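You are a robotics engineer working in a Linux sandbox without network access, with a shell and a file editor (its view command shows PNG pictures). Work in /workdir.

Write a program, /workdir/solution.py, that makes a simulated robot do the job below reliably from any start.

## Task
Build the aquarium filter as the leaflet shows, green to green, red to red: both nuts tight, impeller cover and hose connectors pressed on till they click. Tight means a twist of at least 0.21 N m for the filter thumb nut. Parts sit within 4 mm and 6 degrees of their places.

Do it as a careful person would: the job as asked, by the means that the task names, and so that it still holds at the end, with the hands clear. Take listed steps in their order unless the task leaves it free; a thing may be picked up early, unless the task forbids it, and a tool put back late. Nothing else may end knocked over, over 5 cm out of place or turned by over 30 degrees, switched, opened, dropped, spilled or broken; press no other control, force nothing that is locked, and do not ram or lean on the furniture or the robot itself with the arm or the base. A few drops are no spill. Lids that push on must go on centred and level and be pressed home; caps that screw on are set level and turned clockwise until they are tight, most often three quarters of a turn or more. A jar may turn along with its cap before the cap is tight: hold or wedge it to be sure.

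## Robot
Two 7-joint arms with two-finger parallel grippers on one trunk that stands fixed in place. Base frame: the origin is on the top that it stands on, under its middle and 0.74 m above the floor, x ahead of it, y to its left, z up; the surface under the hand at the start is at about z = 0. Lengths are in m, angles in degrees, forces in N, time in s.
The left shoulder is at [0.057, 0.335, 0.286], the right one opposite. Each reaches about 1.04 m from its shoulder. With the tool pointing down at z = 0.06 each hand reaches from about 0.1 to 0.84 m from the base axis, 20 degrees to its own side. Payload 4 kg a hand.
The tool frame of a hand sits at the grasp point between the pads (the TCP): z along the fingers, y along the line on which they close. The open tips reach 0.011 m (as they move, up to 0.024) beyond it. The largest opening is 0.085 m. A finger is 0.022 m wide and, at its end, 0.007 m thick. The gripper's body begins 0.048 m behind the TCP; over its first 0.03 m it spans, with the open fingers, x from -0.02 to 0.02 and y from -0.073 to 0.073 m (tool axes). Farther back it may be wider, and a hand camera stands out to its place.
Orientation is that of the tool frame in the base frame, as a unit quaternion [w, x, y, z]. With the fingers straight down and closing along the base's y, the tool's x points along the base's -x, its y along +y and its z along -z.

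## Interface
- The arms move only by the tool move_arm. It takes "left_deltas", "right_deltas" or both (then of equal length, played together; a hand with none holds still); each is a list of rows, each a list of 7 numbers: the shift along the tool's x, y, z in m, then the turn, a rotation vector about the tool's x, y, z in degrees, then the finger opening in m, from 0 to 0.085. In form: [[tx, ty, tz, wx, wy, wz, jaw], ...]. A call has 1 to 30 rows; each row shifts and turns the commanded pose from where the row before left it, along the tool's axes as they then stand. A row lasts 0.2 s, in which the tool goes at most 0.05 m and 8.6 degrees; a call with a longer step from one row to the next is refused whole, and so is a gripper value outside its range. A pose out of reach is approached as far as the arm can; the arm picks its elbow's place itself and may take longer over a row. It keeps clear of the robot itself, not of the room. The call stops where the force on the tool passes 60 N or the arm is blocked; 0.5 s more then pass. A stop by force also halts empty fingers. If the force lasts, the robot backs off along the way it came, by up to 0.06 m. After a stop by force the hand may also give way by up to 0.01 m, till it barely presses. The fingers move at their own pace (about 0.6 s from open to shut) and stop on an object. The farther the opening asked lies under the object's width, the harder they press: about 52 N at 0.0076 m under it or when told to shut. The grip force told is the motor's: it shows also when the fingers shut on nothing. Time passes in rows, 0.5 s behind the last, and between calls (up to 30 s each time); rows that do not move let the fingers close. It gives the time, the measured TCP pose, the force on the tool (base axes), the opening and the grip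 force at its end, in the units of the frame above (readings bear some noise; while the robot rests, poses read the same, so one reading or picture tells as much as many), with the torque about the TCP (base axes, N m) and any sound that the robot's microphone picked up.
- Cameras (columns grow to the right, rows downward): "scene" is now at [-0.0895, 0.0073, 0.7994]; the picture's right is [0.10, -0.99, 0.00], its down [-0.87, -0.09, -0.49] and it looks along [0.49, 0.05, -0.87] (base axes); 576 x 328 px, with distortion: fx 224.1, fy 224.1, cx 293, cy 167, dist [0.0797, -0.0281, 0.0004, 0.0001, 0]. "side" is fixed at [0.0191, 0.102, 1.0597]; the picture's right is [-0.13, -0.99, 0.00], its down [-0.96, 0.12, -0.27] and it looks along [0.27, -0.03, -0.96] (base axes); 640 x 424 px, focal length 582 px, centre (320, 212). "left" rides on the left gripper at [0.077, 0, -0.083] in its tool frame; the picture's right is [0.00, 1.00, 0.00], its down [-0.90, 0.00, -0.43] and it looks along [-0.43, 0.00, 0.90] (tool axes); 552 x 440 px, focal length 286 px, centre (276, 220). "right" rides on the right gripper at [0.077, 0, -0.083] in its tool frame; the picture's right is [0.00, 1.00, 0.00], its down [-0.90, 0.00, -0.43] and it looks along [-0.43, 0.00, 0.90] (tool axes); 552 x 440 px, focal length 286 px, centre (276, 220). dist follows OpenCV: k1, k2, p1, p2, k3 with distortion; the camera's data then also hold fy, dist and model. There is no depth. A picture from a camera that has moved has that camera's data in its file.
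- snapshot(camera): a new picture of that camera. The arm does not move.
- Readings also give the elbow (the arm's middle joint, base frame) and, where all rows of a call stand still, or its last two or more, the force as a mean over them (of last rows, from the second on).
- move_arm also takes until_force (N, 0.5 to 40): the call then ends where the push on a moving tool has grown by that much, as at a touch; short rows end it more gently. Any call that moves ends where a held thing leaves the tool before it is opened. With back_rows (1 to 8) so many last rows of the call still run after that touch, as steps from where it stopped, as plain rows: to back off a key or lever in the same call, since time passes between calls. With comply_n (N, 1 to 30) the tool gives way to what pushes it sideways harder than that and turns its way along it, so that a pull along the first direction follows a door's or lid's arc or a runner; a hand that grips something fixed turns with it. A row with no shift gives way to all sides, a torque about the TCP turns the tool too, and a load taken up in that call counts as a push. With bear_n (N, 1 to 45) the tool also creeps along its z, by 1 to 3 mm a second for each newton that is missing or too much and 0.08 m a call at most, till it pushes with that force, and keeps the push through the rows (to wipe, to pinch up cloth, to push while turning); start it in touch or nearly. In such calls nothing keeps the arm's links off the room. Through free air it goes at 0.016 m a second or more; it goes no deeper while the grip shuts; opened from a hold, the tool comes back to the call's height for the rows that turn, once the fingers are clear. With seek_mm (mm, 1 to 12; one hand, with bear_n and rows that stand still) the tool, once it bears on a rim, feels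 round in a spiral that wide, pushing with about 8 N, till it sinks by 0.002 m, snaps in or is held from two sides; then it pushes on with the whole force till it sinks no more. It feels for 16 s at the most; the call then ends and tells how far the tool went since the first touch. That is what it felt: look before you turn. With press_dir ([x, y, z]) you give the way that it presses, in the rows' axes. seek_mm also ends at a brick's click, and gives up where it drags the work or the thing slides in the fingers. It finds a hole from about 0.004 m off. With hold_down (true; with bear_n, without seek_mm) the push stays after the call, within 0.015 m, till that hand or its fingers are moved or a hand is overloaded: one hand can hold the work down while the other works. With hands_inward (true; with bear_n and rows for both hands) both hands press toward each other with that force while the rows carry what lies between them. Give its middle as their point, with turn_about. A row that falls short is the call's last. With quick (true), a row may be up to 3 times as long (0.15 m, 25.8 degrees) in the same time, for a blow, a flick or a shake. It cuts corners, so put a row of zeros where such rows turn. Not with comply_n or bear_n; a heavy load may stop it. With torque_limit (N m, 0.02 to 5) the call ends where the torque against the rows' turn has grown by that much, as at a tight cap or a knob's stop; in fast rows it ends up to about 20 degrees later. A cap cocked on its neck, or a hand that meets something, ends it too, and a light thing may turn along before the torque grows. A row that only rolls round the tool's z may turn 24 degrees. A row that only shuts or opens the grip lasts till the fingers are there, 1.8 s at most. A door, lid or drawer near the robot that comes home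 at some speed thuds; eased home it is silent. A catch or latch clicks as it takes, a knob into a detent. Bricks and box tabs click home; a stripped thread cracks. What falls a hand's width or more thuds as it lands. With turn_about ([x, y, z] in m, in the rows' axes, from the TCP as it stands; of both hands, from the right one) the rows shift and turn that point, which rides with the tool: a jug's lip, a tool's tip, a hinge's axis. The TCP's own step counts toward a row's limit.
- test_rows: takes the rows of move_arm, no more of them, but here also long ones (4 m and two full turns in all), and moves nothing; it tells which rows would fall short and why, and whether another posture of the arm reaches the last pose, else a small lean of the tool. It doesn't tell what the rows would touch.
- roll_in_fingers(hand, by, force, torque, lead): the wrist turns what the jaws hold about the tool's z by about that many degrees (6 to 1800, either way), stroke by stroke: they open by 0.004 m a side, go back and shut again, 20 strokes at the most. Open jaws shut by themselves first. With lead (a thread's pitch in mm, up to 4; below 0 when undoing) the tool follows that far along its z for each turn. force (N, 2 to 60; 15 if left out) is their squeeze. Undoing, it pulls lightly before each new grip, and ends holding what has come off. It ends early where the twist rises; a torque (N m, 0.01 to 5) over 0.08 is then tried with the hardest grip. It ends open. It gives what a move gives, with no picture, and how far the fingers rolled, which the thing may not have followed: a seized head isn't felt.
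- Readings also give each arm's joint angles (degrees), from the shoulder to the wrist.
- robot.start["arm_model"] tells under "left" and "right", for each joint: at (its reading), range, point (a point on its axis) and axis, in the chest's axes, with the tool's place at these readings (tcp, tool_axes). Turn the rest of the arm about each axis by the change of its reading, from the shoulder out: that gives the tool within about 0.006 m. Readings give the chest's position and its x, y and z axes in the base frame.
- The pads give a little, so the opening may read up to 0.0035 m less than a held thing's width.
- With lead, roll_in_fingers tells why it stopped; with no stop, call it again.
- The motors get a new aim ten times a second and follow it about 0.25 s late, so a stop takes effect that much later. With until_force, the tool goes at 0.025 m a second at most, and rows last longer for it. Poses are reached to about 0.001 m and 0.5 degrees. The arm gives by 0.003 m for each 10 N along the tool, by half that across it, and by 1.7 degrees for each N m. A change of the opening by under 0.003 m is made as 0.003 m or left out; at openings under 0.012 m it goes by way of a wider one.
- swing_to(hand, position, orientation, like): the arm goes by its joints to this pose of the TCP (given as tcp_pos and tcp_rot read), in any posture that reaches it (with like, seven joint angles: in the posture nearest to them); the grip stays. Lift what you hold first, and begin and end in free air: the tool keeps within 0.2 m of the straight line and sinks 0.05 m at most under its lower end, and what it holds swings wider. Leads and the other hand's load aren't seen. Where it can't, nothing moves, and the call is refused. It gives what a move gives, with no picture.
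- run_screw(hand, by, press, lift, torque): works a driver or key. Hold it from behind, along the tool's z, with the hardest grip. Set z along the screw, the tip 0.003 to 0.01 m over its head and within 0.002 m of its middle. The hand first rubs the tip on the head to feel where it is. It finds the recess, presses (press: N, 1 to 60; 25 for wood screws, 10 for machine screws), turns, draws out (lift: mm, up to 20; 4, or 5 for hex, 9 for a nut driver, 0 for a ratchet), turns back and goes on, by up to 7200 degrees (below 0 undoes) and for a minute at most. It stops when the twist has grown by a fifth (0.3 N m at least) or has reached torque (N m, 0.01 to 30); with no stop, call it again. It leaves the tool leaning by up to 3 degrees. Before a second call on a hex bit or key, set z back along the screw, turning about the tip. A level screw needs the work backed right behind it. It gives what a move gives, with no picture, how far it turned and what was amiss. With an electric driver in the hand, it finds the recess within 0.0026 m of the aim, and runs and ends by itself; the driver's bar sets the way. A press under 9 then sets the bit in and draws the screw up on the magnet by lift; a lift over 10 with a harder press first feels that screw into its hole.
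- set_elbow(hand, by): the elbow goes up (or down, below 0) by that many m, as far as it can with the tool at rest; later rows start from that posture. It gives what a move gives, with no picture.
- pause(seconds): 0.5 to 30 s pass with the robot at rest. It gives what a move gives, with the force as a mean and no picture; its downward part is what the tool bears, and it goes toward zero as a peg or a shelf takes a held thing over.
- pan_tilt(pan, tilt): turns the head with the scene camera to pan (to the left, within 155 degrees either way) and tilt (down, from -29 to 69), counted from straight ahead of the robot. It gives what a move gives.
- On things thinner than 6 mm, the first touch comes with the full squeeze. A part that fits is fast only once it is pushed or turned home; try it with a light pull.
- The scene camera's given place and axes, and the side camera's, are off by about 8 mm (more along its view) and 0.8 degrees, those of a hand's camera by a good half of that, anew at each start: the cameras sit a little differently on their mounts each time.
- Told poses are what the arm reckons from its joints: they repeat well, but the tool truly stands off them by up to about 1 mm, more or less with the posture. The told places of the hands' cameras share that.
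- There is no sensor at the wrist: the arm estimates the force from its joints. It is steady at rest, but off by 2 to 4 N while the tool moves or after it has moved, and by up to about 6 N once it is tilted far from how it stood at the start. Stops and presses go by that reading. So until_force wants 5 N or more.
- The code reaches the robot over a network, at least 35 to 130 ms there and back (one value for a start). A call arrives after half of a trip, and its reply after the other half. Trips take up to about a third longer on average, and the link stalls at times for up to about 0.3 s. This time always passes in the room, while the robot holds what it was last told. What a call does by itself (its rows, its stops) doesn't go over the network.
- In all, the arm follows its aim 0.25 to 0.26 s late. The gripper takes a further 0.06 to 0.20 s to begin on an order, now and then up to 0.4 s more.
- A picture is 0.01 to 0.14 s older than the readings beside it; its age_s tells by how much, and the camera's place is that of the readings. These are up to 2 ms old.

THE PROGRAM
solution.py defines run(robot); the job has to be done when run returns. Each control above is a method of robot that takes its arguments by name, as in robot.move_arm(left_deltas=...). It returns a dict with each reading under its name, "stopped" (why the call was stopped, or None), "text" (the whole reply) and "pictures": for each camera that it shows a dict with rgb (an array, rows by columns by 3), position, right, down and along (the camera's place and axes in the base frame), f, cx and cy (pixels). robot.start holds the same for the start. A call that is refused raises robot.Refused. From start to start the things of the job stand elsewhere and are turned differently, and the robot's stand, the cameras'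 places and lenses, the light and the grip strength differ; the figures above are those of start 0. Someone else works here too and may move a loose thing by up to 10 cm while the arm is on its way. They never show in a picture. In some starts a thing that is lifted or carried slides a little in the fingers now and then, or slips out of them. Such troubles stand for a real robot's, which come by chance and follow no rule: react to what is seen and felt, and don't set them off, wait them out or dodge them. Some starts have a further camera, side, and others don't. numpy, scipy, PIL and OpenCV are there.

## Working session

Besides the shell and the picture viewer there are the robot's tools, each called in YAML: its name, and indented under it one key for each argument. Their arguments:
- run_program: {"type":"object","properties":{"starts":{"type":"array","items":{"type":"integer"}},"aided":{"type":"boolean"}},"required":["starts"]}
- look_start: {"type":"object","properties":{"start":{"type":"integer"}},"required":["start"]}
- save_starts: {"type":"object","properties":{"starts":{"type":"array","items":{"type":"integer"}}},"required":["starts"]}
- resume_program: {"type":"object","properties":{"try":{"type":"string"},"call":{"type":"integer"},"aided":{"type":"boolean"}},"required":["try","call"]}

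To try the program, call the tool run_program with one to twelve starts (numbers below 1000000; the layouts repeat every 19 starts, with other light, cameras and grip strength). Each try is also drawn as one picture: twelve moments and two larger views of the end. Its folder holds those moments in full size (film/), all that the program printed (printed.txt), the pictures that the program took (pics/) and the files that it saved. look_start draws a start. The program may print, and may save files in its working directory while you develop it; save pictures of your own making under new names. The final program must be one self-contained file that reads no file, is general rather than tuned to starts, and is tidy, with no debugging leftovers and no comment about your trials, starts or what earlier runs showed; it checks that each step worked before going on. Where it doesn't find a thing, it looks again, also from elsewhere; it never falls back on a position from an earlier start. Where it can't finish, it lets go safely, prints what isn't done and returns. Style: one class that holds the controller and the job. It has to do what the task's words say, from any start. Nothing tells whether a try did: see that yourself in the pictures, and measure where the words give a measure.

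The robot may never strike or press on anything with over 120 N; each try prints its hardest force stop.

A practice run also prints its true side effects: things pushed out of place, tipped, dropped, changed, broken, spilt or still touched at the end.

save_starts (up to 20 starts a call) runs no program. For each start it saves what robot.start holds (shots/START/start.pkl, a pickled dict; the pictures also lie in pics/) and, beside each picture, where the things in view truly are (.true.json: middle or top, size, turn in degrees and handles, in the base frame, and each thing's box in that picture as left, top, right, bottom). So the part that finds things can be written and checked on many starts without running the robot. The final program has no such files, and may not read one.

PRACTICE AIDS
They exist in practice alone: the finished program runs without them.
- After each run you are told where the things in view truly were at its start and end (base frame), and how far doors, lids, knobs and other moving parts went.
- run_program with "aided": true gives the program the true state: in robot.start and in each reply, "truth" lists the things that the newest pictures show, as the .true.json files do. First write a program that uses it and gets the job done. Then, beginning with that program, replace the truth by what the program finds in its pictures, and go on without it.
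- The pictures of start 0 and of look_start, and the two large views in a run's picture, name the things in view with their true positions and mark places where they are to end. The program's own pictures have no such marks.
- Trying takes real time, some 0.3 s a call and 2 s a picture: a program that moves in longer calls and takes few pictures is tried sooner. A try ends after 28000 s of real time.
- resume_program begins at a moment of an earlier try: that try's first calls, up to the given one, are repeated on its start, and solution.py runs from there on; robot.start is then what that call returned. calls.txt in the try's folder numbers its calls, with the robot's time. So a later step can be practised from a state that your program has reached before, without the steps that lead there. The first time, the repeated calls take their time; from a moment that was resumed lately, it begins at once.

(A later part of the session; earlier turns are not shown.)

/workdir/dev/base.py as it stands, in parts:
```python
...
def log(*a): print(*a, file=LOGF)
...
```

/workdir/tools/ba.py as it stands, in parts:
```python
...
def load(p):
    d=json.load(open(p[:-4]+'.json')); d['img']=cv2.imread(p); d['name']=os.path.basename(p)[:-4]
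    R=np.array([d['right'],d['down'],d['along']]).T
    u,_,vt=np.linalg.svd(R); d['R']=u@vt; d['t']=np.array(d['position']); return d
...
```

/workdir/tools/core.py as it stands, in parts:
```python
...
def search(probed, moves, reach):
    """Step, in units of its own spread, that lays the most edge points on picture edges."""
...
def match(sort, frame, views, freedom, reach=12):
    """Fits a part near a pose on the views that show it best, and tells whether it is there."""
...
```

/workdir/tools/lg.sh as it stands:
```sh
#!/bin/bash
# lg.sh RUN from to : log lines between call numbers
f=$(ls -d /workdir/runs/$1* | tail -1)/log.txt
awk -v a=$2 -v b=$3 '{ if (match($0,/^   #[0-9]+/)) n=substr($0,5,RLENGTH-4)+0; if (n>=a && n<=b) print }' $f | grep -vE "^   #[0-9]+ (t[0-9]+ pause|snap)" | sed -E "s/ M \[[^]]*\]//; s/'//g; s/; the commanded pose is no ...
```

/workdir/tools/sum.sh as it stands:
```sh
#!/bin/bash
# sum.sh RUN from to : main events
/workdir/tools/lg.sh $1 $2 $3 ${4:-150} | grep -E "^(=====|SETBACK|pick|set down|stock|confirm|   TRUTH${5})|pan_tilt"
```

```bash
cd /workdir && grep calib runs/02[12]*/log.txt | cut -c1-110; tools/sum.sh 022_start104 100 200 200 "|load|track"; tools/lg.sh 022_start104 130 152 230
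```

```text
runs/021_start103/log.txt:calib 0.93 (0.61 3.57 -7.83 | -0.00 0.37 -0.10) [1.15 1.14 1.22]
runs/021_start103/log.txt:calib 0.89 (0.61 -1.78 -1.20 | -0.05 0.21 0.03) [1.06 1.09 1.14]
runs/021_start106/log.txt:calib 0.93 (2.11 -2.60 0.08 | -0.13 0.27 -0.37) [1.18 1.07 0.95]
runs/021_start106/log.txt:calib 0.95 (7.82 0.44 6.72 | -0.28 0.45 -0.17) [0.93 0.86 0.76]
runs/021_start108/log.txt:calib 0.90 (1.26 2.29 -9.15 | -0.10 0.11 -0.11) [1.22 1.13 1.02]
runs/021_start108/log.txt:calib 0.92 (-3.03 0.64 5.15 | -0.06 -0.37 -0.36) [1.21 1.1  0.95]
runs/021_start95/log.txt:calib 0.94 (-0.42 -3.13 0.26 | 0.05 -0.13 -0.46) [1.31 1.23 1.19]
runs/021_start95/log.txt:calib 0.96 (2.50 -2.30 8.26 | 0.18 0.13 -0.24) [1.12 1.08 1.04]
runs/021_start97/log.txt:calib 0.90 (0.91 -1.30 -4.57 | 0.03 0.20 -0.14) [1.18 1.12 1.04]
runs/021_start97/log.txt:calib 0.95 (-2.24 -0.32 -5.07 | 0.02 -0.17 -0.30) [1.03 0.98 0.89]
runs/021_start99/log.txt:calib 0.92 (-1.16 2.25 -0.64 | 0.15 -0.01 -0.33) [1.13 1.09 1.  ]
runs/021_start99/log.txt:calib 0.95 (1.83 5.60 8.01 | 0.08 -0.05 -0.13) [0.99 0.96 0.87]
runs/022_start100/log.txt:calib 0.88 (-0.14 -1.13 -8.68 | -0.14 0.28 -0.03) [1.39 1.31 1.25]
runs/022_start100/log.txt:calib 0.97 (3.10 -0.32 -3.52 | 0.19 0.09 -0.33) [0.96 0.92 0.85]
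runs/022_start101/log.txt:calib 0.89 (2.88 3.93 4.99 | -0.14 0.16 -0.28) [1.09 1.01 0.86]
runs/022_start101/log.txt:calib 0.93 (2.49 5.24 2.91 | -0.28 0.18 0.21) [1.02 0.95 0.81]
runs/022_start102/log.txt:calib 0.96 (-2.11 3.87 -1.05 | -0.19 -0.11 0.13) [1.21 1.06 0.97]
runs/022_start102/log.txt:calib 0.97 (-0.45 -1.51 -11.76 | 0.20 0.08 -0.24) [1.02 0.97 0.88]
runs/022_start104/log.txt:calib 0.95 (0.30 -2.80 -2.83 | 0.05 0.26 -0.03) [1.21 1.14 1.2 ]
runs/022_start104/log.txt:calib 0.97 (3.65 2.55 -7.21 | 0.01 0.07 0.27) [1.1  1.06 1.08]
runs/022_start118/log.txt:calib 0.94 (2.34 0.16 2.74 | -0.03 0.19 0.17) [1.13 1.1  1.04]
runs/022_start118/log.txt:calib 0.96 (-3.59 2.94 6.81 | 0.08 0.05 0.11) [1.03 1.01 0.92]
runs/022_start125/log.txt:calib 0.90 (1.21 0.52 -9.51 | -0.19 0.16 -0.14) [1.3  1.23 1.1 ]
runs/022_start125/log.txt:calib 0.96 (0.40 1.92 -1.26 | -0.13 -0.36 -0.46) [1.06 0.98 0.83]
runs/022_start127/log.txt:calib 0.90 (-4.07 -1.37 -4.74 | -0.01 -0.16 -0.59) [1.3  1.23 1.17]
runs/022_start127/log.txt:calib 0.94 (1.96 -1.76 -4.26 | 0.04 0.32 0.10) [1.13 1.05 0.95]
runs/022_start96/log.txt:calib 0.94 (4.60 -2.67 -0.47 | -0.07 0.33 0.18) [1.12 1.1  1.09]
runs/022_start96/log.txt:calib 0.97 (-0.87 -3.94 -4.42 | -0.11 0.02 0.33) [1.1  1.05 0.99]
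load cover score 0.74 fill 0.99 n 109 tries 1 change (0.01 -0.08 -1.27 | 0.06 -0.75 -0.12) ERR 1.0 1.8 1.7 tilt 1/0
set down [100.0 130.0 0.0 yaw 150.0 tilt 0.0]
load cover score 0.77 fill 0.99 n 109 tries 1 change (-0.08 0.04 0.05 | -0.00 -0.15 0.00) ERR 1.4 0.8 1.4 tilt 0/1
   TRUTH #112 impeller cover now [0.099, 0.13, 0.017] 78.0 0 was [0.113, 0.016, 0.017]
pick cover right lean 0 fits cost 1.2 cpu 38
track cover score 0.86 fill 0.99 n 136 (-0.80 -1.07 1.14 | 0.00 0.00 0.00) [98.9 130.8 1.1 yaw -90.0 tilt 0.0] ERR -0.1 0.8 0.6 tilt 0/0 flip -0.41
track cover score 0.81 fill 0.99 n 150 (-0.43 0.06 1.70 | 0.00 0.00 0.00) [99.0 131.2 1.7 yaw -90.0 tilt 0.0] ERR 0.0 1.2 1.2 tilt 0/0 flip -0.39
load cover score 0.77 fill 0.99 n 115 tries 1 change (0.41 0.03 -1.87 | 0.02 -0.05 -0.00) ERR 0.0 2.4 2.0 tilt 0/0
load cover score 0.80 fill 0.99 n 113 tries 1 change (0.02 -0.01 -0.18 | -0.01 0.22 -0.00) ERR 0.9 1.4 2.0 tilt 0/0
track case score 0.70 fill 0.89 n 572 (-0.32 2.36 1.08 | -0.01 -0.02 -0.08) [300.2 -119.7 1.1 yaw -79.6 tilt 0.0] ERR 1.2 1.3 1.1 tilt 0/0 
load cover score 0.78 fill 0.99 n 113 tries 1 change (-0.17 0.01 0.13 | -0.00 0.11 0.00) ERR 1.7 0.7 2.5 tilt 0/0
track case score 0.69 fill 0.98 n 577 (0.12 -0.12 1.09 | 0.02 -0.01 0.04) [300.1 -119.8 1.1 yaw -79.5 tilt 0.0] ERR 1.1 1.2 1.1 tilt 0/0 
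SETBACK #150 the cover does not click
load cover score 0.68 fill 0.99 n 113 tries 2 change (-0.35 -0.10 0.02 | 0.22 0.43 0.05) ERR 1.3 0.7 2.0 tilt 1/1
track case score 0.62 fill 0.96 n 701 (-0.31 -0.10 0.96 | -0.00 -0.02 -0.01) [299.9 -119.6 1.0 yaw -79.5 tilt 0.0] ERR 0.9 0.5 1.0 tilt 0/0 
load cover score 0.73 fill 0.99 n 113 tries 1 change (0.02 0.01 -0.16 | -0.07 0.06 0.00) ERR 2.1 0.6 2.0 tilt 0/0
track case score 0.61 fill 0.98 n 675 (-0.06 -0.08 0.82 | -0.02 0.02 -0.02) [299.8 -119.5 0.8 yaw -79.6 tilt 0.0] ERR 0.9 0.5 0.8 tilt 0/0 
SETBACK #175 the cover does not click
load cover score 0.70 fill 0.99 n 114 tries 1 change (-0.27 -0.01 -0.01 | -0.10 0.07 0.00) ERR 1.7 -0.4 1.5 tilt 0/1
track case score 0.74 fill 0.97 n 700 (0.26 0.17 0.68 | 0.02 -0.01 0.03) [300.1 -119.7 0.7 yaw -79.5 tilt 0.0] ERR 1.1 0.3 0.7 tilt 0/0 
load cover score 0.72 fill 0.99 n 114 tries 1 change (0.14 -0.01 0.03 | -0.08 -0.38 0.00) ERR 1.7 -0.3 1.7 tilt 0/1
track case score 0.74 fill 0.96 n 678 (0.14 0.12 0.77 | 0.03 0.04 -0.08) [300.2 -119.8 0.8 yaw -79.6 tilt 0.0] ERR 1.2 0.1 0.8 tilt 0/0 
   TRUTH #194 impeller cover now [0.312, -0.19, 0.077] -64.0 0 was [0.099, 0.13, 0.017]
===== grid #196
pick grid right lean 0 fits cost 1.3 cpu 45
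   #130 t303 move_arm r {rows: 28, sum: [-282.3, 259.5, -108.2, -0.0, 0.0, 19.5], jaw: 10.0} -> [310.2, -191.3, 184.1] F [1.4, 1.3, 1.9] gap 15.5 28N   
convey True cpu 0.0
   #131 t305 move_arm r {until_force: 12, rows: 1, sum: [-0.0, 0.0, 29.5, 0.0, -0.0, 0.0], jaw: 10.0} -> [310.9, -191.2, 154.4] F [2.1, 0.8, 2.2] gap 15.5 28N   
load cover score 0.80 fill 0.99 n 113 tries 1 change (0.02 -0.01 -0.18 | -0.01 0.22 -0.00) ERR 0.9 1.4 2.0 tilt 0/0
track case score 0.70 fill 0.89 n 572 (-0.32 2.36 1.08 | -0.01 -0.02 -0.08) [300.2 -119.7 1.1 yaw -79.6 tilt 0.0] ERR 1.2 1.3 1.1 tilt 0/0 
   #134 t308 move_arm r {until_force: 12, rows: 1, sum: [1.4, 1.8, 26.2, 0.0, -0.2, 0.1], jaw: 10.0} -> [312.5, -190.7, 127.5] F [2.0, 1.2, 0.8] gap 15.5 27N   
load cover score 0.78 fill 0.99 n 113 tries 1 change (-0.17 0.01 0.13 | -0.00 0.11 0.00) ERR 1.7 0.7 2.5 tilt 0/0
track case score 0.69 fill 0.98 n 577 (0.12 -0.12 1.09 | 0.02 -0.01 0.04) [300.1 -119.8 1.1 yaw -79.5 tilt 0.0] ERR 1.1 1.2 1.1 tilt 0/0 
   #137 t311 move_arm r {rows: 1, sum: [0.0, -0.1, 3.9, -0.0, -0.1, -0.0], jaw: 10.0} -> [312.7, -190.3, 124.3] F [1.8, 1.4, 1.0] gap 15.5 28N   
   at (0.62 0.02 19.75 | 0.08 -0.18 0.14)
   #138 t315 move_arm r {until_force: 6, rows: 12, sum: [0.1, -0.0, 11.7, 0.0, 0.0, 0.0], jaw: 10.0} -> [312.8, -190.2, 114.0] F [0.8, 1.1, 1.1] gap 15.5 28N STOP stopped in row 12 (right hand): the force on the tool changed by as
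   at (0.42 0.13 9.45 | 0.15 -0.08 -0.02)
   #139 t316 move_arm r {until_force: 6, rows: 10, sum: [0.0, -0.0, 9.4, 0.0, 0.0, 0.0], jaw: 10.0} -> [312.9, -190.2, 114.0] F [1.0, 1.2, 0.6] gap 15.5 27N STOP stopped in row 4 (right hand): the force on the tool changed by as m
   #140 t318 move_arm r {bear_n: 10, press_dir: [0.005288502591595607, -5.068421084479231e-05, 0.9999860144879288], rows: 5, sum: [0.0, 0.0, 0.0, 0.0, 0.0, 0.0], jaw: 10.0} -> [312.9, -190.3, 113.9] F [-1.2, -0.3, 12.1] gap 15.5 2
   #141 t319 move_arm r {bear_n: 15, press_dir: [0.0027868295315967295, -0.00047979848463645274, 0.9999960016792948], rows: 5, sum: [0.1, -0.0, -0.0, 0.0, 0.0, 0.0], jaw: 10.0} -> [313.0, -190.3, 113.9] F [-1.2, -0.7, 14.0] gap 15
   #142 t321 move_arm r {bear_n: 20, press_dir: [0.0027868295315967295, -0.00047979848463645274, 0.9999960016792948], rows: 5, sum: [0.1, -0.1, -0.0, 0.0, 0.0, 0.0], jaw: 10.0} -> [313.0, -190.4, 113.7] F [-2.5, -1.5, 20.0] gap 15
   #143 t323 move_arm r {bear_n: 25, press_dir: [0.0027868295315967295, -0.00047979848463645274, 0.9999960016792948], rows: 5, sum: [0.2, -0.2, -0.0, 0.0, 0.0, 0.0], jaw: 10.0} -> [312.9, -190.6, 113.6] F [-1.9, -3.1, 24.0] gap 15
   #144 t324 move_arm r {bear_n: 30, press_dir: [-0.00047979848463645274, -0.0027868295315967295, 0.9999960016792948], rows: 5, sum: [0.4, -0.1, -0.0, 0.0, 0.0, 0.0], jaw: 10.0} -> [313.0, -190.7, 113.5] F [-4.1, -5.4, 30.2] gap 1
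   #145 t326 move_arm r {bear_n: 35, press_dir: [0.0016333156407465274, 0.0011535166765125413, 0.999998000837649], rows: 5, sum: [0.4, -0.3, -0.0, 0.0, 0.0, 0.0], jaw: 10.0} -> [313.0, -190.6, 113.5] F [-3.0, -8.1, 34.0] gap 15.5 
   #146 t328 move_arm r {bear_n: 40, press_dir: [0.002305685456068386, -0.0032703906555692215, 0.999991994147722], rows: 5, sum: [0.3, -0.2, -0.0, 0.0, 0.0, 0.0], jaw: 10.0} -> [313.1, -190.7, 113.4] F [-4.2, -9.4, 41.0] gap 15.5 
   #147 t329 move_arm r {bear_n: 45, press_dir: [-0.00048235356516326475, -0.0027880436359851777, 0.9999959970658492], rows: 5, sum: [0.4, -0.4, -0.0, 0.0, 0.0, 0.0], jaw: 10.0} -> [313.1, -190.7, 113.3] F [-4.3, -11.6, 43.8] gap 
   #148 t331 move_arm r {bear_n: 45, press_dir: [0.002305685456068386, -0.0032703906555692215, 0.999991994147722], rows: 5, sum: [0.4, -0.4, -0.0, 0.0, 0.0, 0.0], jaw: 10.0} -> [313.4, -190.6, 113.1] F [-3.0, -12.9, 43.5] gap 15.5
   #149 t333 move_arm r {rows: 6, sum: [0.0, 0.0, 3.0, 0.0, 0.0, 0.0], jaw: 10.0} -> [313.4, -190.7, 113.0] F [-3.0, -15.0, 51.5] gap 15.5 28N   
   #150 t334 move_arm r {rows: 1, sum: [0.0, -0.0, -15.4, 0.0, 0.0, 0.0], jaw: 10.0} -> [312.9, -188.1, 108.6] F [2.6, -2.0, 0.9] gap 15.5 28N   
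SETBACK #150 the cover does not click
   #152 t337 move_arm r {until_force: 7, rows: 7, sum: [-0.3, 0.1, -25.0, 0.0, 0.0, 0.0], jaw: 10.0} -> [312.1, -187.3, 134.5] F [0.5, -0.3, 0.3] gap 15.5 28N   
```

```bash
cd /workdir && cat > tools/snaps.py <<'E'
# per snap part: first-touch height, wriggle, force at the click, final truth relative to case
import glob,re,sys
for f in sorted(glob.glob('/workdir/runs/0[1-9]*/log.txt')):
    if int(f.split('/')[3][:3])<int(sys.argv[1]): continue
    L=open(f).read().split('\n'); part=None; out=''; z=''
    for i,l in enumerate(L):
        if l.startswith('====='):
            if out: print(f.split('/')[3][4:],part[:5],out)
            part=l[6:]; out=''
        if not part or not re.match(sys.argv[2],part): continue
        if l.startswith('load'): z=l[l.index('ERR')+4:]
        if l.startswith('track case'): c=l[l.index('ERR')+4:].split('tilt')[0]
        m=re.match(r'   at \((\S+) (\S+) (\S+) \| (\S+) (\S+)',l)
        if m:
            if z: out+=' || load[%s] case[%s]'%(z.split('tilt')[0].strip(),c.strip()); z=''
            else: out+=' h(%.1f %.1f %.1f)'%tuple(float(m.group(k)) for k in (1,2,3))
        if 'seek_mm' in l: out+=' SEEK'
        if "'snap'" in l: out+=' SNAP@'+(re.search(r"bear_n': (\d+)",l) or [0,'-'])[1]+' F'+re.search(r' F (\[[^]]*\])',l)[1]
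        if l.startswith('SETBACK'): out+=' !'+l.split()[1]
    if out: print(f.split('/')[3][4:],part[:5],out)
E
python3 tools/snaps.py 21 cover | cut -c1-330; python3 tools/snaps.py 21 "red|green" | cut -c1-520
```

```text
start103 cover  !#420 || load[-0.4 -0.6 1.8] case[-0.5 -0.0 0.2] h(0.2 -0.2 7.8) SNAP@20 F[-2.7, 5.2, 19.7] h(-0.9 -0.3 -0.2)
start108 cover  !#288 || load[0.6 0.6 0.9] case[-0.7 0.6 0.2] h(-0.5 -0.2 9.0) SNAP@20 F[1.1, 0.5, 18.1] h(-0.9 -0.4 0.2)
start95 cover  || load[-0.1 -0.6 1.0] case[0.1 0.3 0.0] h(0.5 -0.0 8.3) SNAP@25 F[-1.0, 3.3, 25.4] h(-0.3 -0.4 0.4)
start97 cover  || load[-0.0 -0.1 1.0] case[-0.1 0.1 0.6] h(-0.3 -0.3 8.5) SNAP@25 F[-4.9, -2.6, 24.2] h(-0.2 -0.3 -0.1)
start99 cover  || load[0.7 -0.6 0.9] case[-0.1 0.5 0.4] h(-0.4 -0.3 8.1) SNAP@15 F[-3.1, 1.9, 14.0] h(-0.3 -0.5 0.4)
start100 cover  || load[-0.5 -0.8 0.4] case[0.1 0.8 -0.6] h(0.1 0.1 9.0) SNAP@30 F[-2.3, 3.8, 30.2] h(-0.8 -0.0 0.2)
start101 cover  || load[0.9 -0.0 1.0] case[-0.4 0.2 0.0] h(-0.0 0.1 7.7) SNAP@25 F[-0.5, 3.5, 25.6] h(-0.7 -0.4 -0.2)
start102 cover  || load[1.1 -0.6 1.8] case[0.2 0.6 0.4] h(-0.1 0.2 8.1) SNAP@25 F[-4.7, 4.2, 25.1] h(-0.8 -0.2 1.2)
start104 cover  || load[1.7 0.7 2.5] case[1.1 1.2 1.1] h(0.4 0.1 9.4) !#150 || load[2.1 0.6 2.0] case[0.9 0.5 0.8] h(0.8 -1.3 9.6) !#175 || load[1.7 -0.3 1.7] case[1.2 0.1 0.8] h(0.5 0.1 8.3) SNAP@25 F[-2.7, -0.4, 26.5] h(0.1 -0.1 1.4)
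start118 cover  || load[-0.2 -0.7 0.5] case[-0.7 -0.2 -0.4] h(0.2 0.3 8.8) SNAP@20 F[2.4, 4.8, 19.3] h(-0.4 -0.3 -0.5)
start125 cover  || load[0.7 1.2 1.9] case[-0.1 0.8 0.7] h(0.4 0.0 7.9) SNAP@20 F[-1.4, -1.2, 20.8] h(-0.5 -0.2 1.0)
start127 cover  !#174 || load[0.2 -0.1 1.0] case[-0.3 0.2 0.3] h(-0.1 -0.2 7.8) SNAP@10 F[-1.0, 3.2, 11.2] h(-0.6 -0.1 0.0)
start96 cover  || load[0.8 -1.2 0.8] case[-0.4 -0.6 -0.1] h(-0.3 0.2 8.6) SNAP@15 F[0.2, 2.5, 14.2] h(-0.3 -0.2 0.9)
start103 red c  !#799 || load[-0.5 0.4 -0.4] case[-0.4 0.2 0.1] h(0.3 0.1 10.2) SEEK h(1.3 -0.6 2.7) SNAP@40 F[1.0, 0.7, 39.7] h(-0.2 -0.7 -3.3)
start103 green  || load[0.4 -0.2 -0.5] case[-0.1 0.7 -0.1] h(0.0 0.5 10.1) SEEK h(-1.1 -0.2 3.2) SNAP@35 F[-0.8, -0.6, 34.2] h(-1.8 0.3 -3.3)
start108 red c  || load[-0.1 0.5 0.0] case[0.1 1.0 0.4] h(-0.2 -0.1 6.5) SNAP@25 F[-0.3, -2.6, 22.3] h(-0.2 -0.2 -0.7)
start108 green  !#713 || load[-0.3 1.4 -1.4] case[0.7 1.0 -0.2] h(-0.1 0.5 6.8) SNAP@30 F[1.3, 2.5, 30.0] h(-1.6 -0.1 -1.3)
start95 red c  || load[-0.3 0.7 -0.3] case[-0.6 0.5 -0.3] h(-0.3 -0.4 6.8) SNAP@30 F[-0.1, 0.2, 28.6] h(-1.7 -0.4 -1.8)
start95 green  || load[-1.3 0.4 -0.7] case[-0.3 0.2 0.3] h(-0.1 -0.9 6.8) SNAP@35 F[4.6, 0.1, 31.1] h(-2.3 -0.7 -3.3)
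start97 red c  || load[0.1 0.4 0.8] case[-0.9 0.4 0.5] h(0.1 0.1 10.3) SEEK h(2.0 -1.4 2.2) SNAP@35 F[-5.8, -1.0, 35.0] h(-0.2 -0.9 -3.2)
start97 green  !#777 !#805 || load[-0.2 0.4 1.0] case[-1.1 0.6 0.5] h(0.3 0.5 10.8) SEEK h(0.3 -0.8 4.0) SNAP@30 F[-2.7, -2.0, 25.1] h(-2.3 -0.6 -0.7)
start99 red c  || load[0.9 -0.7 0.5] case[0.7 0.1 0.5] h(-0.7 -0.1 6.7) SNAP@25 F[-3.9, -1.9, 26.1] h(-0.9 0.1 -0.3)
start99 green  || load[0.8 0.2 -0.1] case[0.7 0.3 0.3] h(-0.1 0.1 6.8) SNAP@25 F[-1.5, -3.8, 26.5] h(-0.5 0.1 -0.4)
start101 red c  || load[-0.1 -0.7 0.1] case[-1.2 -0.6 0.2] h(0.1 0.1 10.1) SEEK h(-2.5 1.0 1.9) SNAP@25 F[-1.8, 4.9, 21.0] h(-4.8 0.9 -2.3)
start101 green  !#519 || load[-0.4 -0.3 0.0] case[-0.9 -0.6 0.4] h(0.5 -0.0 10.5) SEEK h(0.3 1.2 2.5) SNAP@20 F[-2.5, 5.3, 16.9] h(0.1 1.2 -0.9)
start102 red c  || load[0.4 0.5 0.1] case[0.5 1.5 -0.5] h(-0.7 -0.5 6.7) SNAP@25 F[-3.5, 4.5, 25.6] h(-1.4 -0.5 -0.6)
start102 green  || load[0.4 0.3 0.3] case[0.1 0.9 -0.4] h(-0.1 -0.3 7.4) SEEK h(0.6 -0.8 2.2) SNAP@20 F[-6.6, -2.2, 18.1] h(-0.9 -1.2 -0.6)
start104 red c  || load[3.1 2.4 5.9] case[0.9 0.5 0.9] h(0.4 -0.8 15.9) SEEK h(-2.1 0.1 8.4) !#698 || load[2.0 2.1 5.4] case[-0.5 0.1 -0.7] h(-0.0 0.4 15.5) SEEK h(-4.7 0.7 8.4) !#743 || load[-2.1 -3.1 -4.0] case[-0.8 -0.2 -0.4] h(-0.1 0.3 5.6) !#799 || load[1.7 -1.6 -4.8] case[-0.7 -0.1 -0.3] h(-0.7 -0.7 5.7) !#830 || load[-0.7 0.0 -2.0] case[-0.9 0.1 -0.2] h(0.5 0.5 8.9) SEEK h(0.1 -0.6 3.0) SNAP@30 F[-1.4, 6.1, 30.6] h(0.1 -0.9 -2.2)
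start104 green  || load[4.0 3.3 7.3] case[1.6 0.5 1.4] h(0.2 0.4 17.7) SEEK h(0.2 -0.5 10.8) !#924 || load[3.9 1.4 6.7] case[1.5 0.7 1.1] h(-0.1 0.1 17.2) SEEK h(-1.4 -0.2 11.1) !#971 || load[-1.3 0.9 -1.1] case[0.7 1.0 1.2] h(-0.4 -0.3 9.0) SEEK h(2.0 0.4 2.6) SNAP@35 F[-0.9, -2.3, 35.4] h(2.2 -0.4 -3.4)
start118 red c  || load[-1.0 -0.4 -0.5] case[-0.4 -0.1 -0.0] h(-0.0 0.2 6.0) SNAP@30 F[-2.1, 3.0, 23.5] h(-2.0 0.1 -3.2)
start118 green  || load[-0.9 -0.3 -1.1] case[-0.0 -0.4 -0.2] h(0.2 0.1 9.8) SEEK h(0.8 0.3 1.3) SNAP@30 F[-7.7, 3.6, 26.3] h(0.9 0.0 -3.5)
start125 red c  || load[-0.3 -0.2 -0.1] case[0.1 -0.1 -0.2] h(0.9 -0.3 10.4) SEEK h(-0.5 -0.4 3.5) SNAP@30 F[-0.1, 1.7, 29.5] h(-3.5 -0.5 -2.2)
start125 green  || load[-0.4 -0.6 -0.5] case[-0.1 -0.3 -0.1] h(-1.2 -1.0 10.3) SEEK h(0.8 0.1 2.4) SNAP@30 F[2.2, 1.8, 28.9] h(-0.2 0.1 -3.4)
start127 red c  || load[-1.1 0.0 -1.4] case[-0.1 0.5 0.7] h(-0.2 -0.5 8.4) SEEK h(0.0 -0.8 1.9) SNAP@30 F[2.7, -0.5, 31.5] h(-1.3 -0.1 -4.3)
start127 green  || load[-0.9 -0.2 -1.9] case[-0.1 0.0 0.4] h(0.1 0.5 8.7) SEEK h(0.3 -0.4 -0.0) SNAP@20 F[-2.6, 3.4, 16.0] h(0.5 -0.5 -2.7)
```

```bash
cd /workdir && for f in runs/02[12]*/log.txt; do echo $f $(grep "TRUTH.*connector now.*, 0.1[23]" $f | sed 's/.*TRUTH #[0-9]* \(.\).*now \(\[[^]]*\]\) \S* \(\S*\) was.*/\1 \2 tilt \3;/'); done; tools/sum.sh 022_start104 660 745 200 "|load|track"; tools/lg.sh 022_start101 478 500 250 | grep -v "^load\|^track" | sed 's/press_dir: \[[^]]*\], //' | head -30
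```

```text
runs/021_start103/log.txt r [0.204, -0.19, 0.13] tilt 0; g [0.218, -0.074, 0.131] tilt 2;
runs/021_start106/log.txt
runs/021_start108/log.txt r [0.285, -0.307, 0.13] tilt 0; g [0.284, -0.192, 0.131] tilt 4;
runs/021_start95/log.txt r [0.31, 0.013, 0.131] tilt 3; g [0.31, 0.129, 0.131] tilt 5;
runs/021_start97/log.txt r [0.086, -0.633, 0.13] tilt 2; g [0.032, -0.737, 0.131] tilt 6;
runs/021_start99/log.txt r [0.271, -0.16, 0.13] tilt 2; g [0.272, -0.044, 0.13] tilt 2;
runs/022_start100/log.txt
runs/022_start101/log.txt r [0.293, -0.072, 0.131] tilt 8; g [0.305, 0.04, 0.13] tilt 2;
runs/022_start102/log.txt r [0.284, -0.096, 0.13] tilt 2; g [0.283, 0.02, 0.131] tilt 3;
runs/022_start104/log.txt r [0.308, -0.168, 0.135] tilt 2; r [0.312, -0.19, 0.135] tilt 2; r [0.314, -0.211, 0.131] tilt 3; g [0.291, -0.098, 0.135] tilt 5; r [0.313, -0.215, 0.139] tilt 10; r [0.309, -0.192, 0.131] tilt 3; g [0.287, -0.078, 0.135] tilt 2; r [0.309, -0.195, 0.139] tilt 10; r [0.305, -0.171, 0.131] tilt 2; g [0.284, -0.057, 0.13] tilt 0;
runs/022_start118/log.txt r [0.268, -0.156, 0.131] tilt 6; g [0.269, -0.041, 0.13] tilt 1;
runs/022_start125/log.txt r [0.224, -0.104, 0.131] tilt 5; g [0.228, 0.013, 0.13] tilt 1;
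runs/022_start127/log.txt r [0.308, -0.305, 0.131] tilt 6; g [0.285, -0.192, 0.131] tilt 2;
runs/022_start96/log.txt
load red connector score 0.71 fill 0.64 n 113 tries 1 change (-0.45 0.01 -0.40 | 0.03 0.70 0.14) ERR 1.1 -1.5 0.9 tilt 101/101
set down [280.0 -500.0 -0.0 yaw 98.2 tilt 0.0]
load red connector score 0.67 fill 0.68 n 113 tries 1 change (-0.22 0.02 0.43 | -0.01 -0.21 -0.07) ERR -0.1 -1.8 -0.5 tilt 0/0
   TRUTH #670 red hose connector now [0.28, -0.498, 0.024] -131.0 0 was [0.277, -0.471, 0.011]
pick red connector right lean 0 fits cost 2.8 cpu 89
track red connector score 0.67 fill 0.78 n 97 (0.24 -1.47 0.02 | -0.00 0.01 -0.00) [281.0 -498.9 0.0 yaw 128.2 tilt 0.0] ERR 1.0 -0.9 0.0 tilt 0/0 
track red connector score 0.67 fill 0.71 n 125 (0.13 -0.05 0.56 | -0.00 0.01 0.00) [281.0 -498.7 0.6 yaw 128.2 tilt 0.0] ERR 0.9 -0.7 0.6 tilt 0/0 
load red connector score 0.70 fill 0.61 n 89 tries 1 change (-1.29 -0.03 -0.81 | 0.04 1.04 0.00) ERR 0.5 -0.3 0.4 tilt 1/0
load red connector score 0.55 fill 0.89 n 91 tries 2 change (3.37 -0.05 -4.13 | -0.20 -1.28 -0.06) ERR 2.6 2.2 5.3 tilt 1/1 BAD
track case score 0.73 fill 0.97 n 513 (0.06 0.13 1.19 | 0.05 -0.00 -0.15) [301.9 -109.6 1.2 yaw -80.8 tilt 0.1] ERR 0.8 0.5 1.2 tilt 0/0 
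load red connector score 0.52 fill 0.91 n 91 tries 2 change (1.01 0.01 -1.09 | 0.11 -0.76 0.03) ERR 3.1 2.4 5.9 tilt 1/0 BAD
track case score 0.74 fill 0.97 n 449 (0.03 0.11 0.90 | 0.04 -0.01 -0.01) [302.0 -109.6 0.9 yaw -80.8 tilt 0.1] ERR 0.9 0.5 0.9 tilt 0/0 
SETBACK #698 the red connector catches on the rim
   TRUTH #701 red hose connector now [0.308, -0.168, 0.135] -38.0 2 was [0.28, -0.498, 0.024]
stock 0s
pick red connector left lean 0 fits cost 1.8 cpu 93
track red connector score 0.56 fill 0.90 n 92 (-0.79 4.51 -0.29 | -0.75 -0.67 0.00) [307.9 -169.6 115.2 yaw 128.8 tilt 1.4] ERR -0.1 -2.1 4.2 tilt 1/2 BAD 
track red connector score 0.57 fill 0.89 n 117 (-0.11 0.08 -1.12 | -0.44 -0.09 0.01) [307.9 -169.7 114.4 yaw 128.8 tilt 1.8] ERR -0.2 -2.4 3.4 tilt 2/2 BAD 
   TRUTH #729 filter case now [0.301, -0.12, 0.079] -82.0 10 was [0.3, -0.112, 0.06]
   TRUTH #729 filter impeller now [0.311, -0.191, 0.084] -21.0 10 was [0.312, -0.18, 0.054]
   TRUTH #729 filter grid now [0.293, -0.07, 0.061] 99.0 10 was [0.3, -0.114, 0.051]
   TRUTH #729 filter grid now [0.301, -0.122, 0.07] -82.0 11 was [0.293, -0.07, 0.061]
   TRUTH #729 black filter foam now [0.288, -0.046, 0.057] -82.0 10 was [0.287, -0.036, 0.051]
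   TRUTH #729 blue filter foam now [0.297, -0.096, 0.066] -82.0 10 was [0.296, -0.086, 0.051]
   TRUTH #729 carbon cartridge now [0.305, -0.145, 0.074] -82.0 10 was [0.304, -0.134, 0.051]
   TRUTH #729 filter lid now [0.3, -0.114, 0.116] -81.0 10 was [0.3, -0.11, 0.098]
   TRUTH #729 impeller cover now [0.31, -0.186, 0.107] -65.0 10 was [0.311, -0.182, 0.077]
   TRUTH #729 filter thumb nut now [0.315, -0.219, 0.151] -104.0 10 was [0.283, -0.001, 0.114]
load red connector score 0.61 fill 0.65 n 87 tries 1 change (-1.71 0.05 4.50 | -0.07 1.12 -0.00) ERR -1.0 -0.6 0.3 tilt 1/1
   TRUTH #733 filter case now [0.302, -0.133, 0.06] -82.0 0 was [0.301, -0.12, 0.079]
   TRUTH #733 filter impeller now [0.312, -0.202, 0.054] -15.0 0 was [0.311, -0.191, 0.084]
   TRUTH #733 filter grid now [0.295, -0.08, 0.051] 98.0 0 was [0.301, -0.122, 0.07]
   TRUTH #733 filter grid now [0.302, -0.134, 0.051] -82.0 0 was [0.295, -0.08, 0.051]
   TRUTH #733 black filter foam now [0.29, -0.056, 0.051] -82.0 0 was [0.288, -0.046, 0.057]
   TRUTH #733 blue filter foam now [0.299, -0.106, 0.051] -82.0 0 was [0.297, -0.096, 0.066]
   TRUTH #733 carbon cartridge now [0.306, -0.156, 0.051] -82.0 0 was [0.305, -0.145, 0.074]
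   TRUTH #733 filter lid now [0.302, -0.133, 0.098] -81.0 0 was [0.3, -0.114, 0.116]
   TRUTH #733 impeller cover now [0.313, -0.202, 0.077] -66.0 0 was [0.31, -0.186, 0.107]
   TRUTH #733 filter thumb nut now [0.318, -0.242, 0.115] -104.0 0 was [0.315, -0.219, 0.151]
   TRUTH #733 filter thumb nut now [0.286, -0.024, 0.114] -142.0 0 was [0.318, -0.242, 0.115]
load red connector score 0.50 fill 0.83 n 87 tries 2 change (1.87 0.11 -3.84 | 0.22 0.15 -0.08) ERR 1.4 1.5 4.4 tilt 0/0 BAD
track case score 0.68 fill 0.97 n 570 (23.29 -4.16 -0.52 | -0.03 -0.06 -0.71) [301.6 -133.2 -0.5 yaw -81.5 tilt 0.2] ERR -0.4 -0.1 -0.5 tilt 0/0 
load red connector score 0.47 fill 0.79 n 87 tries 2 change (1.17 0.07 -0.82 | -0.03 -0.97 0.01) ERR 2.0 2.1 5.4 tilt 1/0 BAD
track case score 0.68 fill 0.97 n 440 (-0.11 -0.02 -0.68 | -0.02 -0.02 -0.04) [301.6 -133.1 -0.7 yaw -81.5 tilt 0.2] ERR -0.5 0.1 -0.7 tilt 0/0 
SETBACK #743 the red connector catches on the rim
   TRUTH #746 red hose connector now [0.312, -0.19, 0.135] 51.0 2 was [0.308, -0.168, 0.135]
   #478 t1245 move_arm r {until_force: 8, rows: 6, sum: [-0.0, -0.0, 22.0, 0.0, 0.0, 0.0], jaw: 33.0} -> [369.0, -380.3, 49.6] F [1.8, 3.2, -0.5] gap 32.7 0N   
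   #479 t1246 move_arm r {rows: 1, sum: [0.0, 0.0, 0.0, 0.0, 0.0, 0.0], jaw: 9.0} -> [368.9, -380.4, 50.7] F [2.3, 2.3, -1.1] gap 15.7 37N   
   #480 t1247 move_arm r {rows: 3, sum: [0.0, 0.0, -30.0, 0.0, 0.0, 0.0], jaw: 9.0} -> [368.7, -380.3, 81.0] F [-2.0, 1.2, -1.4] gap 15.7 37N   
   #483 test r 16 every row is in reach
   #484 t1253 move_arm r {rows: 19, sum: [55.7, -299.3, -116.8, -0.4, -1.0, -53.3], jaw: 9.0} -> [291.0, -74.0, 196.1] F [0.3, 1.8, -2.4] gap 15.7 36N   
convey True cpu 0.0
   #485 t1254 move_arm r {rows: 1, sum: [-0.0, -0.1, -7.3, -0.0, -0.0, -0.0], jaw: 9.0} -> [291.1, -74.1, 204.3] F [0.4, 3.7, -2.2] gap 15.7 37N   
   #488 t1258 move_arm r {until_force: 12, rows: 1, sum: [0.2, -1.3, 26.0, 0.1, -0.4, 0.1], jaw: 9.0} -> [289.7, -74.3, 177.9] F [0.0, 2.3, 0.0] gap 15.7 37N   
   #491 t1261 move_arm r {rows: 1, sum: [0.2, -0.2, 4.1, -0.0, 0.0, 0.1], jaw: 9.0} -> [290.4, -73.8, 173.1] F [0.4, 2.1, -0.9] gap 15.7 37N   
   at (-0.04 0.44 15.50 | 0.17 0.07 -0.05)
   #492 t1263 move_arm r {until_force: 6, rows: 12, sum: [0.3, 0.0, 11.5, 0.0, 0.0, 0.0], jaw: 9.0} -> [290.0, -73.9, 167.7] F [0.3, 2.4, -1.0] gap 15.7 36N STOP stopped in row 9 (right hand): the force on the tool changed by as much as was asked 
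   at (0.13 0.13 10.09 | 0.12 0.22 -0.05)
   #493 t1280 move_arm r {bear_n: 8, seek_mm: 2.5, rows: 5, sum: [0.0, 0.0, 0.0, 0.0, 0.0, 0.0], jaw: 9.0} -> [292.9, -72.2, 159.5] F [-4.1, 3.8, 4.8] gap 15.7 30N  the righ
   at (-2.54 0.96 1.91 | -0.39 -0.29 -0.41)
   #494 t1281 move_arm r {until_force: 6, rows: 2, sum: [0.1, 0.0, 1.9, 0.0, 0.0, 0.0], jaw: 9.0} -> [293.0, -72.1, 159.4] F [-3.8, 2.2, 8.1] gap 15.7 31N   
   #495 t1283 move_arm r {bear_n: 10, rows: 5, sum: [0.0, 0.0, 0.0, 0.0, 0.0, 0.0], jaw: 9.0} -> [293.2, -72.2, 159.3] F [-4.6, 2.0, 11.4] gap 15.7 31N   
   #496 t1285 move_arm r {bear_n: 15, rows: 5, sum: [-0.0, -0.2, 0.0, 0.0, 0.0, 0.0], jaw: 9.0} -> [293.2, -71.6, 159.2] F [-3.9, 0.8, 15.5] gap 15.7 31N   
   #497 t1286 move_arm r {bear_n: 20, rows: 5, sum: [-0.5, 0.2, 0.0, 0.0, 0.0, 0.0], jaw: 9.0} -> [294.4, -70.8, 157.9] F [-4.5, 3.7, 19.4] gap 15.7 32N   
   #498 t1288 move_arm r {bear_n: 25, rows: 5, sum: [-1.9, -0.3, 0.0, 0.0, 0.0, 0.0], jaw: 9.0} -> [293.7, -70.9, 155.3] F [-1.8, 4.9, 21.0] gap 15.1 31N  heard: snap {heard
   #499 t1289 move_arm r {rows: 1, sum: [-0.1, -0.0, -6.3, 0.0, 0.0, 0.0], jaw: 9.0} -> [293.6, -71.1, 155.3] F [-0.5, 6.6, 6.0] gap 15.1 30N   
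   #500 t1290 move_arm r {rows: 1, sum: [-0.0, -0.0, -1.8, 0.0, 0.0, 0.0], jaw: 9.0} -> [293.6, -71.1, 155.3] F [-0.1, 7.3, 3.6] gap 15.1 31N   
   at (-4.76 0.87 -2.29 | -0.39 0.73 -1.03)
   TRUTH #501 red hose connector now [0.293, -0.072, 0.131] 146.0 8 was [0.369, -0.381, 0.024]
```

```bash
cd /workdir; cat dev/exp5.py; wc dev/model.py; head -c 600 dev/model.py; ls tools dev; tools/sum.sh 022_start101 420 480 200; tools/lg.sh 021_start95 470 515 200 | grep -v "^load\|^track" | sed 's/press_dir: \[[^]]*\], //' | tail -22
```

```text
def run(robot):
    robot.start['arm_model'] = ARM_MODEL
    d = FilterBuilder(Spy(robot)); d.hand = 'right'; d.jaw['right'] = 0.0587
    top = d.aim.copy(); u = turn(Z, -26.5)
    for du, dv in ((4.5, 0), (5.5, 0), (3, 5), (3, -7), (1.0, 0), (6.5, 0), (0, 0)):
        start = pose(*carry(u, [du * MM, dv * MM, 0])) @ top
        d.glide(start); d.glide(start)
        met = d.glide(raised(start, -0.045), 0.002, until_force=5)
        print(du, dv, 'met' if met else 'free', (carry(inverse(u), d.tool()[:3, 3] - top[:3, 3]) / MM).round(1))
        d.glide(start, 0.005)
   1  182 1518 dev/model.py
ARM_MODEL = {'left': {'at': [43.18, 36.5, -4.49, 43.54, 2.68, 100.03, 133.74], 'range': [[-175.0, 175.0], [-126.0, 126.0], [-175.0, 175.0], [2.0, 145.0], [-175.0, 175.0], [-117.0, 117.0], [-175.0, 175.0]], 'point': [[0.06, 0.33, -0.1283], [0.0637, 0.3339, 0.0], [0.1593, 0.2529, 0.1691], [0.2459, 0.1629, 0.3386], [0.383, 0.0102, 0.3752], [0.4549, -0.0654, 0.3936], [0.4548, -0.0656, 0.2261]], 'axis': [[0.0, 0.0, -1.0], [0.6843, 0.7292, 0.0], [0.4338, -0.407, 0.8038], [0.7281, 0.6839, -0.0466], [0.6801, -0.7121, 0.1742], [0.7232, 0.6906, -0.0005], [-0.0003, -0.0003, -1.0]], 'slides': [False, Falsdev:
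base.py
collect.py
collect2.py
exp1.py
exp2.py
exp3.py
exp4.py
exp5.py
exp6.py
model.py
trace.py

tools:
b1.py
b2.py
b2s.py
b3.py
b4.py
b5.py
b6.py
b7.py
b8.py
ba.py
bench.py
build.py
cal1.pkl
cal1.py
cal2.py
cmap.py
col1.py
core.py
data.py
data2.py
dbg1.py
dbg2.py
dbg3.py
det1.py
det2.py
det3.py
det4.py
ed.py
explore_base.py
fing.py
geo0.py
geo1.py
geo2.py
hunt1.py
lg.sh
lib.py
mast.py
montage.py
ov.sh
plan1.py
plot.py
probe1.py
rect.py
show.py
slips.py
snaps.py
st.py
stock.py
sum.sh
sv.py
t0.py
t_conn.py
t_ik.py
truth.py
   TRUTH #434 filter thumb nut now [0.311, 0.093, 0.114] 85.0 0 was [0.284, -0.126, 0.114]
===== red connector #436
pick red connector left lean 60 w24 cost 1.6 cpu 77
set down [370.0 -380.0 -0.0 yaw -90.0 tilt 0.0]
   TRUTH #461 red hose connector now [0.369, -0.381, 0.024] 91.0 0 was [0.367, -0.332, 0.011]
pick red connector right lean 0 fits cost 2.6 cpu 77
   #497 t1231 move_arm l {until_force: 12, rows: 1, sum: [1.7, 0.1, 25.3, -0.0, -0.5, -0.0], jaw: 9.0} -> [309.6, 129.0, 177.0] F [0.5, 0.9, 1.2] gap 15.7 41N   
   #500 t1234 move_arm l {rows: 1, sum: [-0.1, 0.2, 4.0, 0.0, -0.2, -0.0], jaw: 9.0} -> [309.5, 128.8, 173.7] F [2.1, 0.0, 0.8] gap 15.7 42N   
   at (-0.36 -0.62 15.72 | -0.20 0.04 -0.00)
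   #501 t1238 move_arm l {until_force: 6, rows: 12, sum: [0.3, -0.0, 11.7, 0.0, 0.0, 0.0], jaw: 9.0} -> [309.4, 129.2, 164.8] F [1.9, 1.1, 0.6] gap 15.7 42N STOP stopped in row 12 (left hand): the for
   at (-0.08 -0.92 6.82 | -0.20 0.04 -0.00)
   #502 t1239 move_arm l {until_force: 6, rows: 7, sum: [0.2, -0.0, 6.8, 0.0, 0.0, 0.0], jaw: 9.0} -> [309.4, 129.2, 164.7] F [1.9, 1.0, 1.0] gap 15.7 42N STOP stopped in row 5 (left hand): the force 
   #503 t1241 move_arm l {bear_n: 10, rows: 5, sum: [0.0, 0.0, 0.0, 0.0, 0.0, 0.0], jaw: 9.0} -> [309.6, 129.0, 163.3] F [
   #504 t1242 move_arm l {bear_n: 15, rows: 5, sum: [-0.3, -0.1, 0.0, 0.0, 0.0, 0.0], jaw: 9.0} -> [309.3, 128.8, 162.5] F 
   #505 t1244 move_arm l {bear_n: 20, rows: 5, sum: [-0.1, -0.4, 0.0, 0.0, 0.0, 0.0], jaw: 9.0} -> [309.9, 128.8, 161.8] F [
   #506 t1246 move_arm l {bear_n: 25, rows: 5, sum: [-0.6, -0.1, 0.0, 0.0, 0.0, 0.0], jaw: 9.0} -> [311.3, 128.4, 160.6] F 
   #507 t1247 move_arm l {bear_n: 30, rows: 5, sum: [-2.0, 0.2, 0.0, 0.0, 0.0, 0.0], jaw: 9.0} -> [311.2, 128.0, 159.3] F [
   #508 t1249 move_arm l {bear_n: 35, rows: 5, sum: [-2.2, -0.2, 0.0, 0.0, 0.0, 0.0], jaw: 9.0} -> [310.9, 128.6, 154.7] 
   #509 t1250 move_arm l {rows: 1, sum: [-0.0, 0.0, -9.3, 0.0, 0.0, 0.0], jaw: 9.0} -> [310.5, 128.7, 154.7] F [9.8, -3.8, 8.0] gap 15.4 42N   
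   #510 t1250 move_arm l {rows: 1, sum: [-0.0, 0.0, -2.4, 0.0, 0.0, 0.0], jaw: 9.0} -> [310.5, 128.8, 154.7] F [8.7, -5.5, 4.0] gap 15.4 41N   
   at (-2.29 -0.74 -3.29 | 0.20 1.21 0.12)
   TRUTH #511 green hose connector now [0.31, 0.129, 0.131] 173.0 5 was [0.371, -0.2, 0.024]
   #511 t1252 move_arm l {rows: 1, sum: [0.0, 0.0, 0.0, 0.0, 0.0, 0.0], jaw: 22.4} -> [310.4, 128.9, 154.6] F [1.4, -0.8, 0.4] gap 22.7 0N   
   #512 t1253 move_arm l {rows: 3, sum: [-0.1, 0.2, -30.0, 0.0, 0.0, 0.0], jaw: 22.4} -> [305.5, 130.9, 182.6] F [-0.8, 0.6, 0.2] gap 22.7 0N   
   #513 t1254 move_arm l {rows: 1, sum: [5.2, -0.6, -2.1, -0.3, 1.1, 0.0], jaw: 22.4} -> [310.5, 129.0, 184.2] F [0.9, 0.0, 0.3] gap 22.7 0N   
   #514 t1255 move_arm l {rows: 1, sum: [-0.1, 0.2, -30.0, 0.0, 0.0, 0.0], jaw: 85.0} -> [310.4, 129.4, 214.3] F [1.4, 0.0, 0.4] gap 85.1 0N   
   #515 t1257 move_arm l {rows: 3, sum: [-0.4, 0.4, -80.0, 0.0, 0.0, 0.0], jaw: 85.0} -> [310.6, 130.0, 295.3] F [1.2, -2.0, 1.2] gap 85.1 0N   
END []
```

```bash
cd /workdir && grep -n "snap [rl]" runs/022_start104/log.txt | awk '{print $2}' | tr -d '#' | awk '$1>675 && $1<700' | tr '\n' ' '; CROP="(176,170,376,370)" python3 tools/show.py 022_start104 3 2.5 684 690 693 -684 -690 -693
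```

```text
677 680 686 691 694 
```

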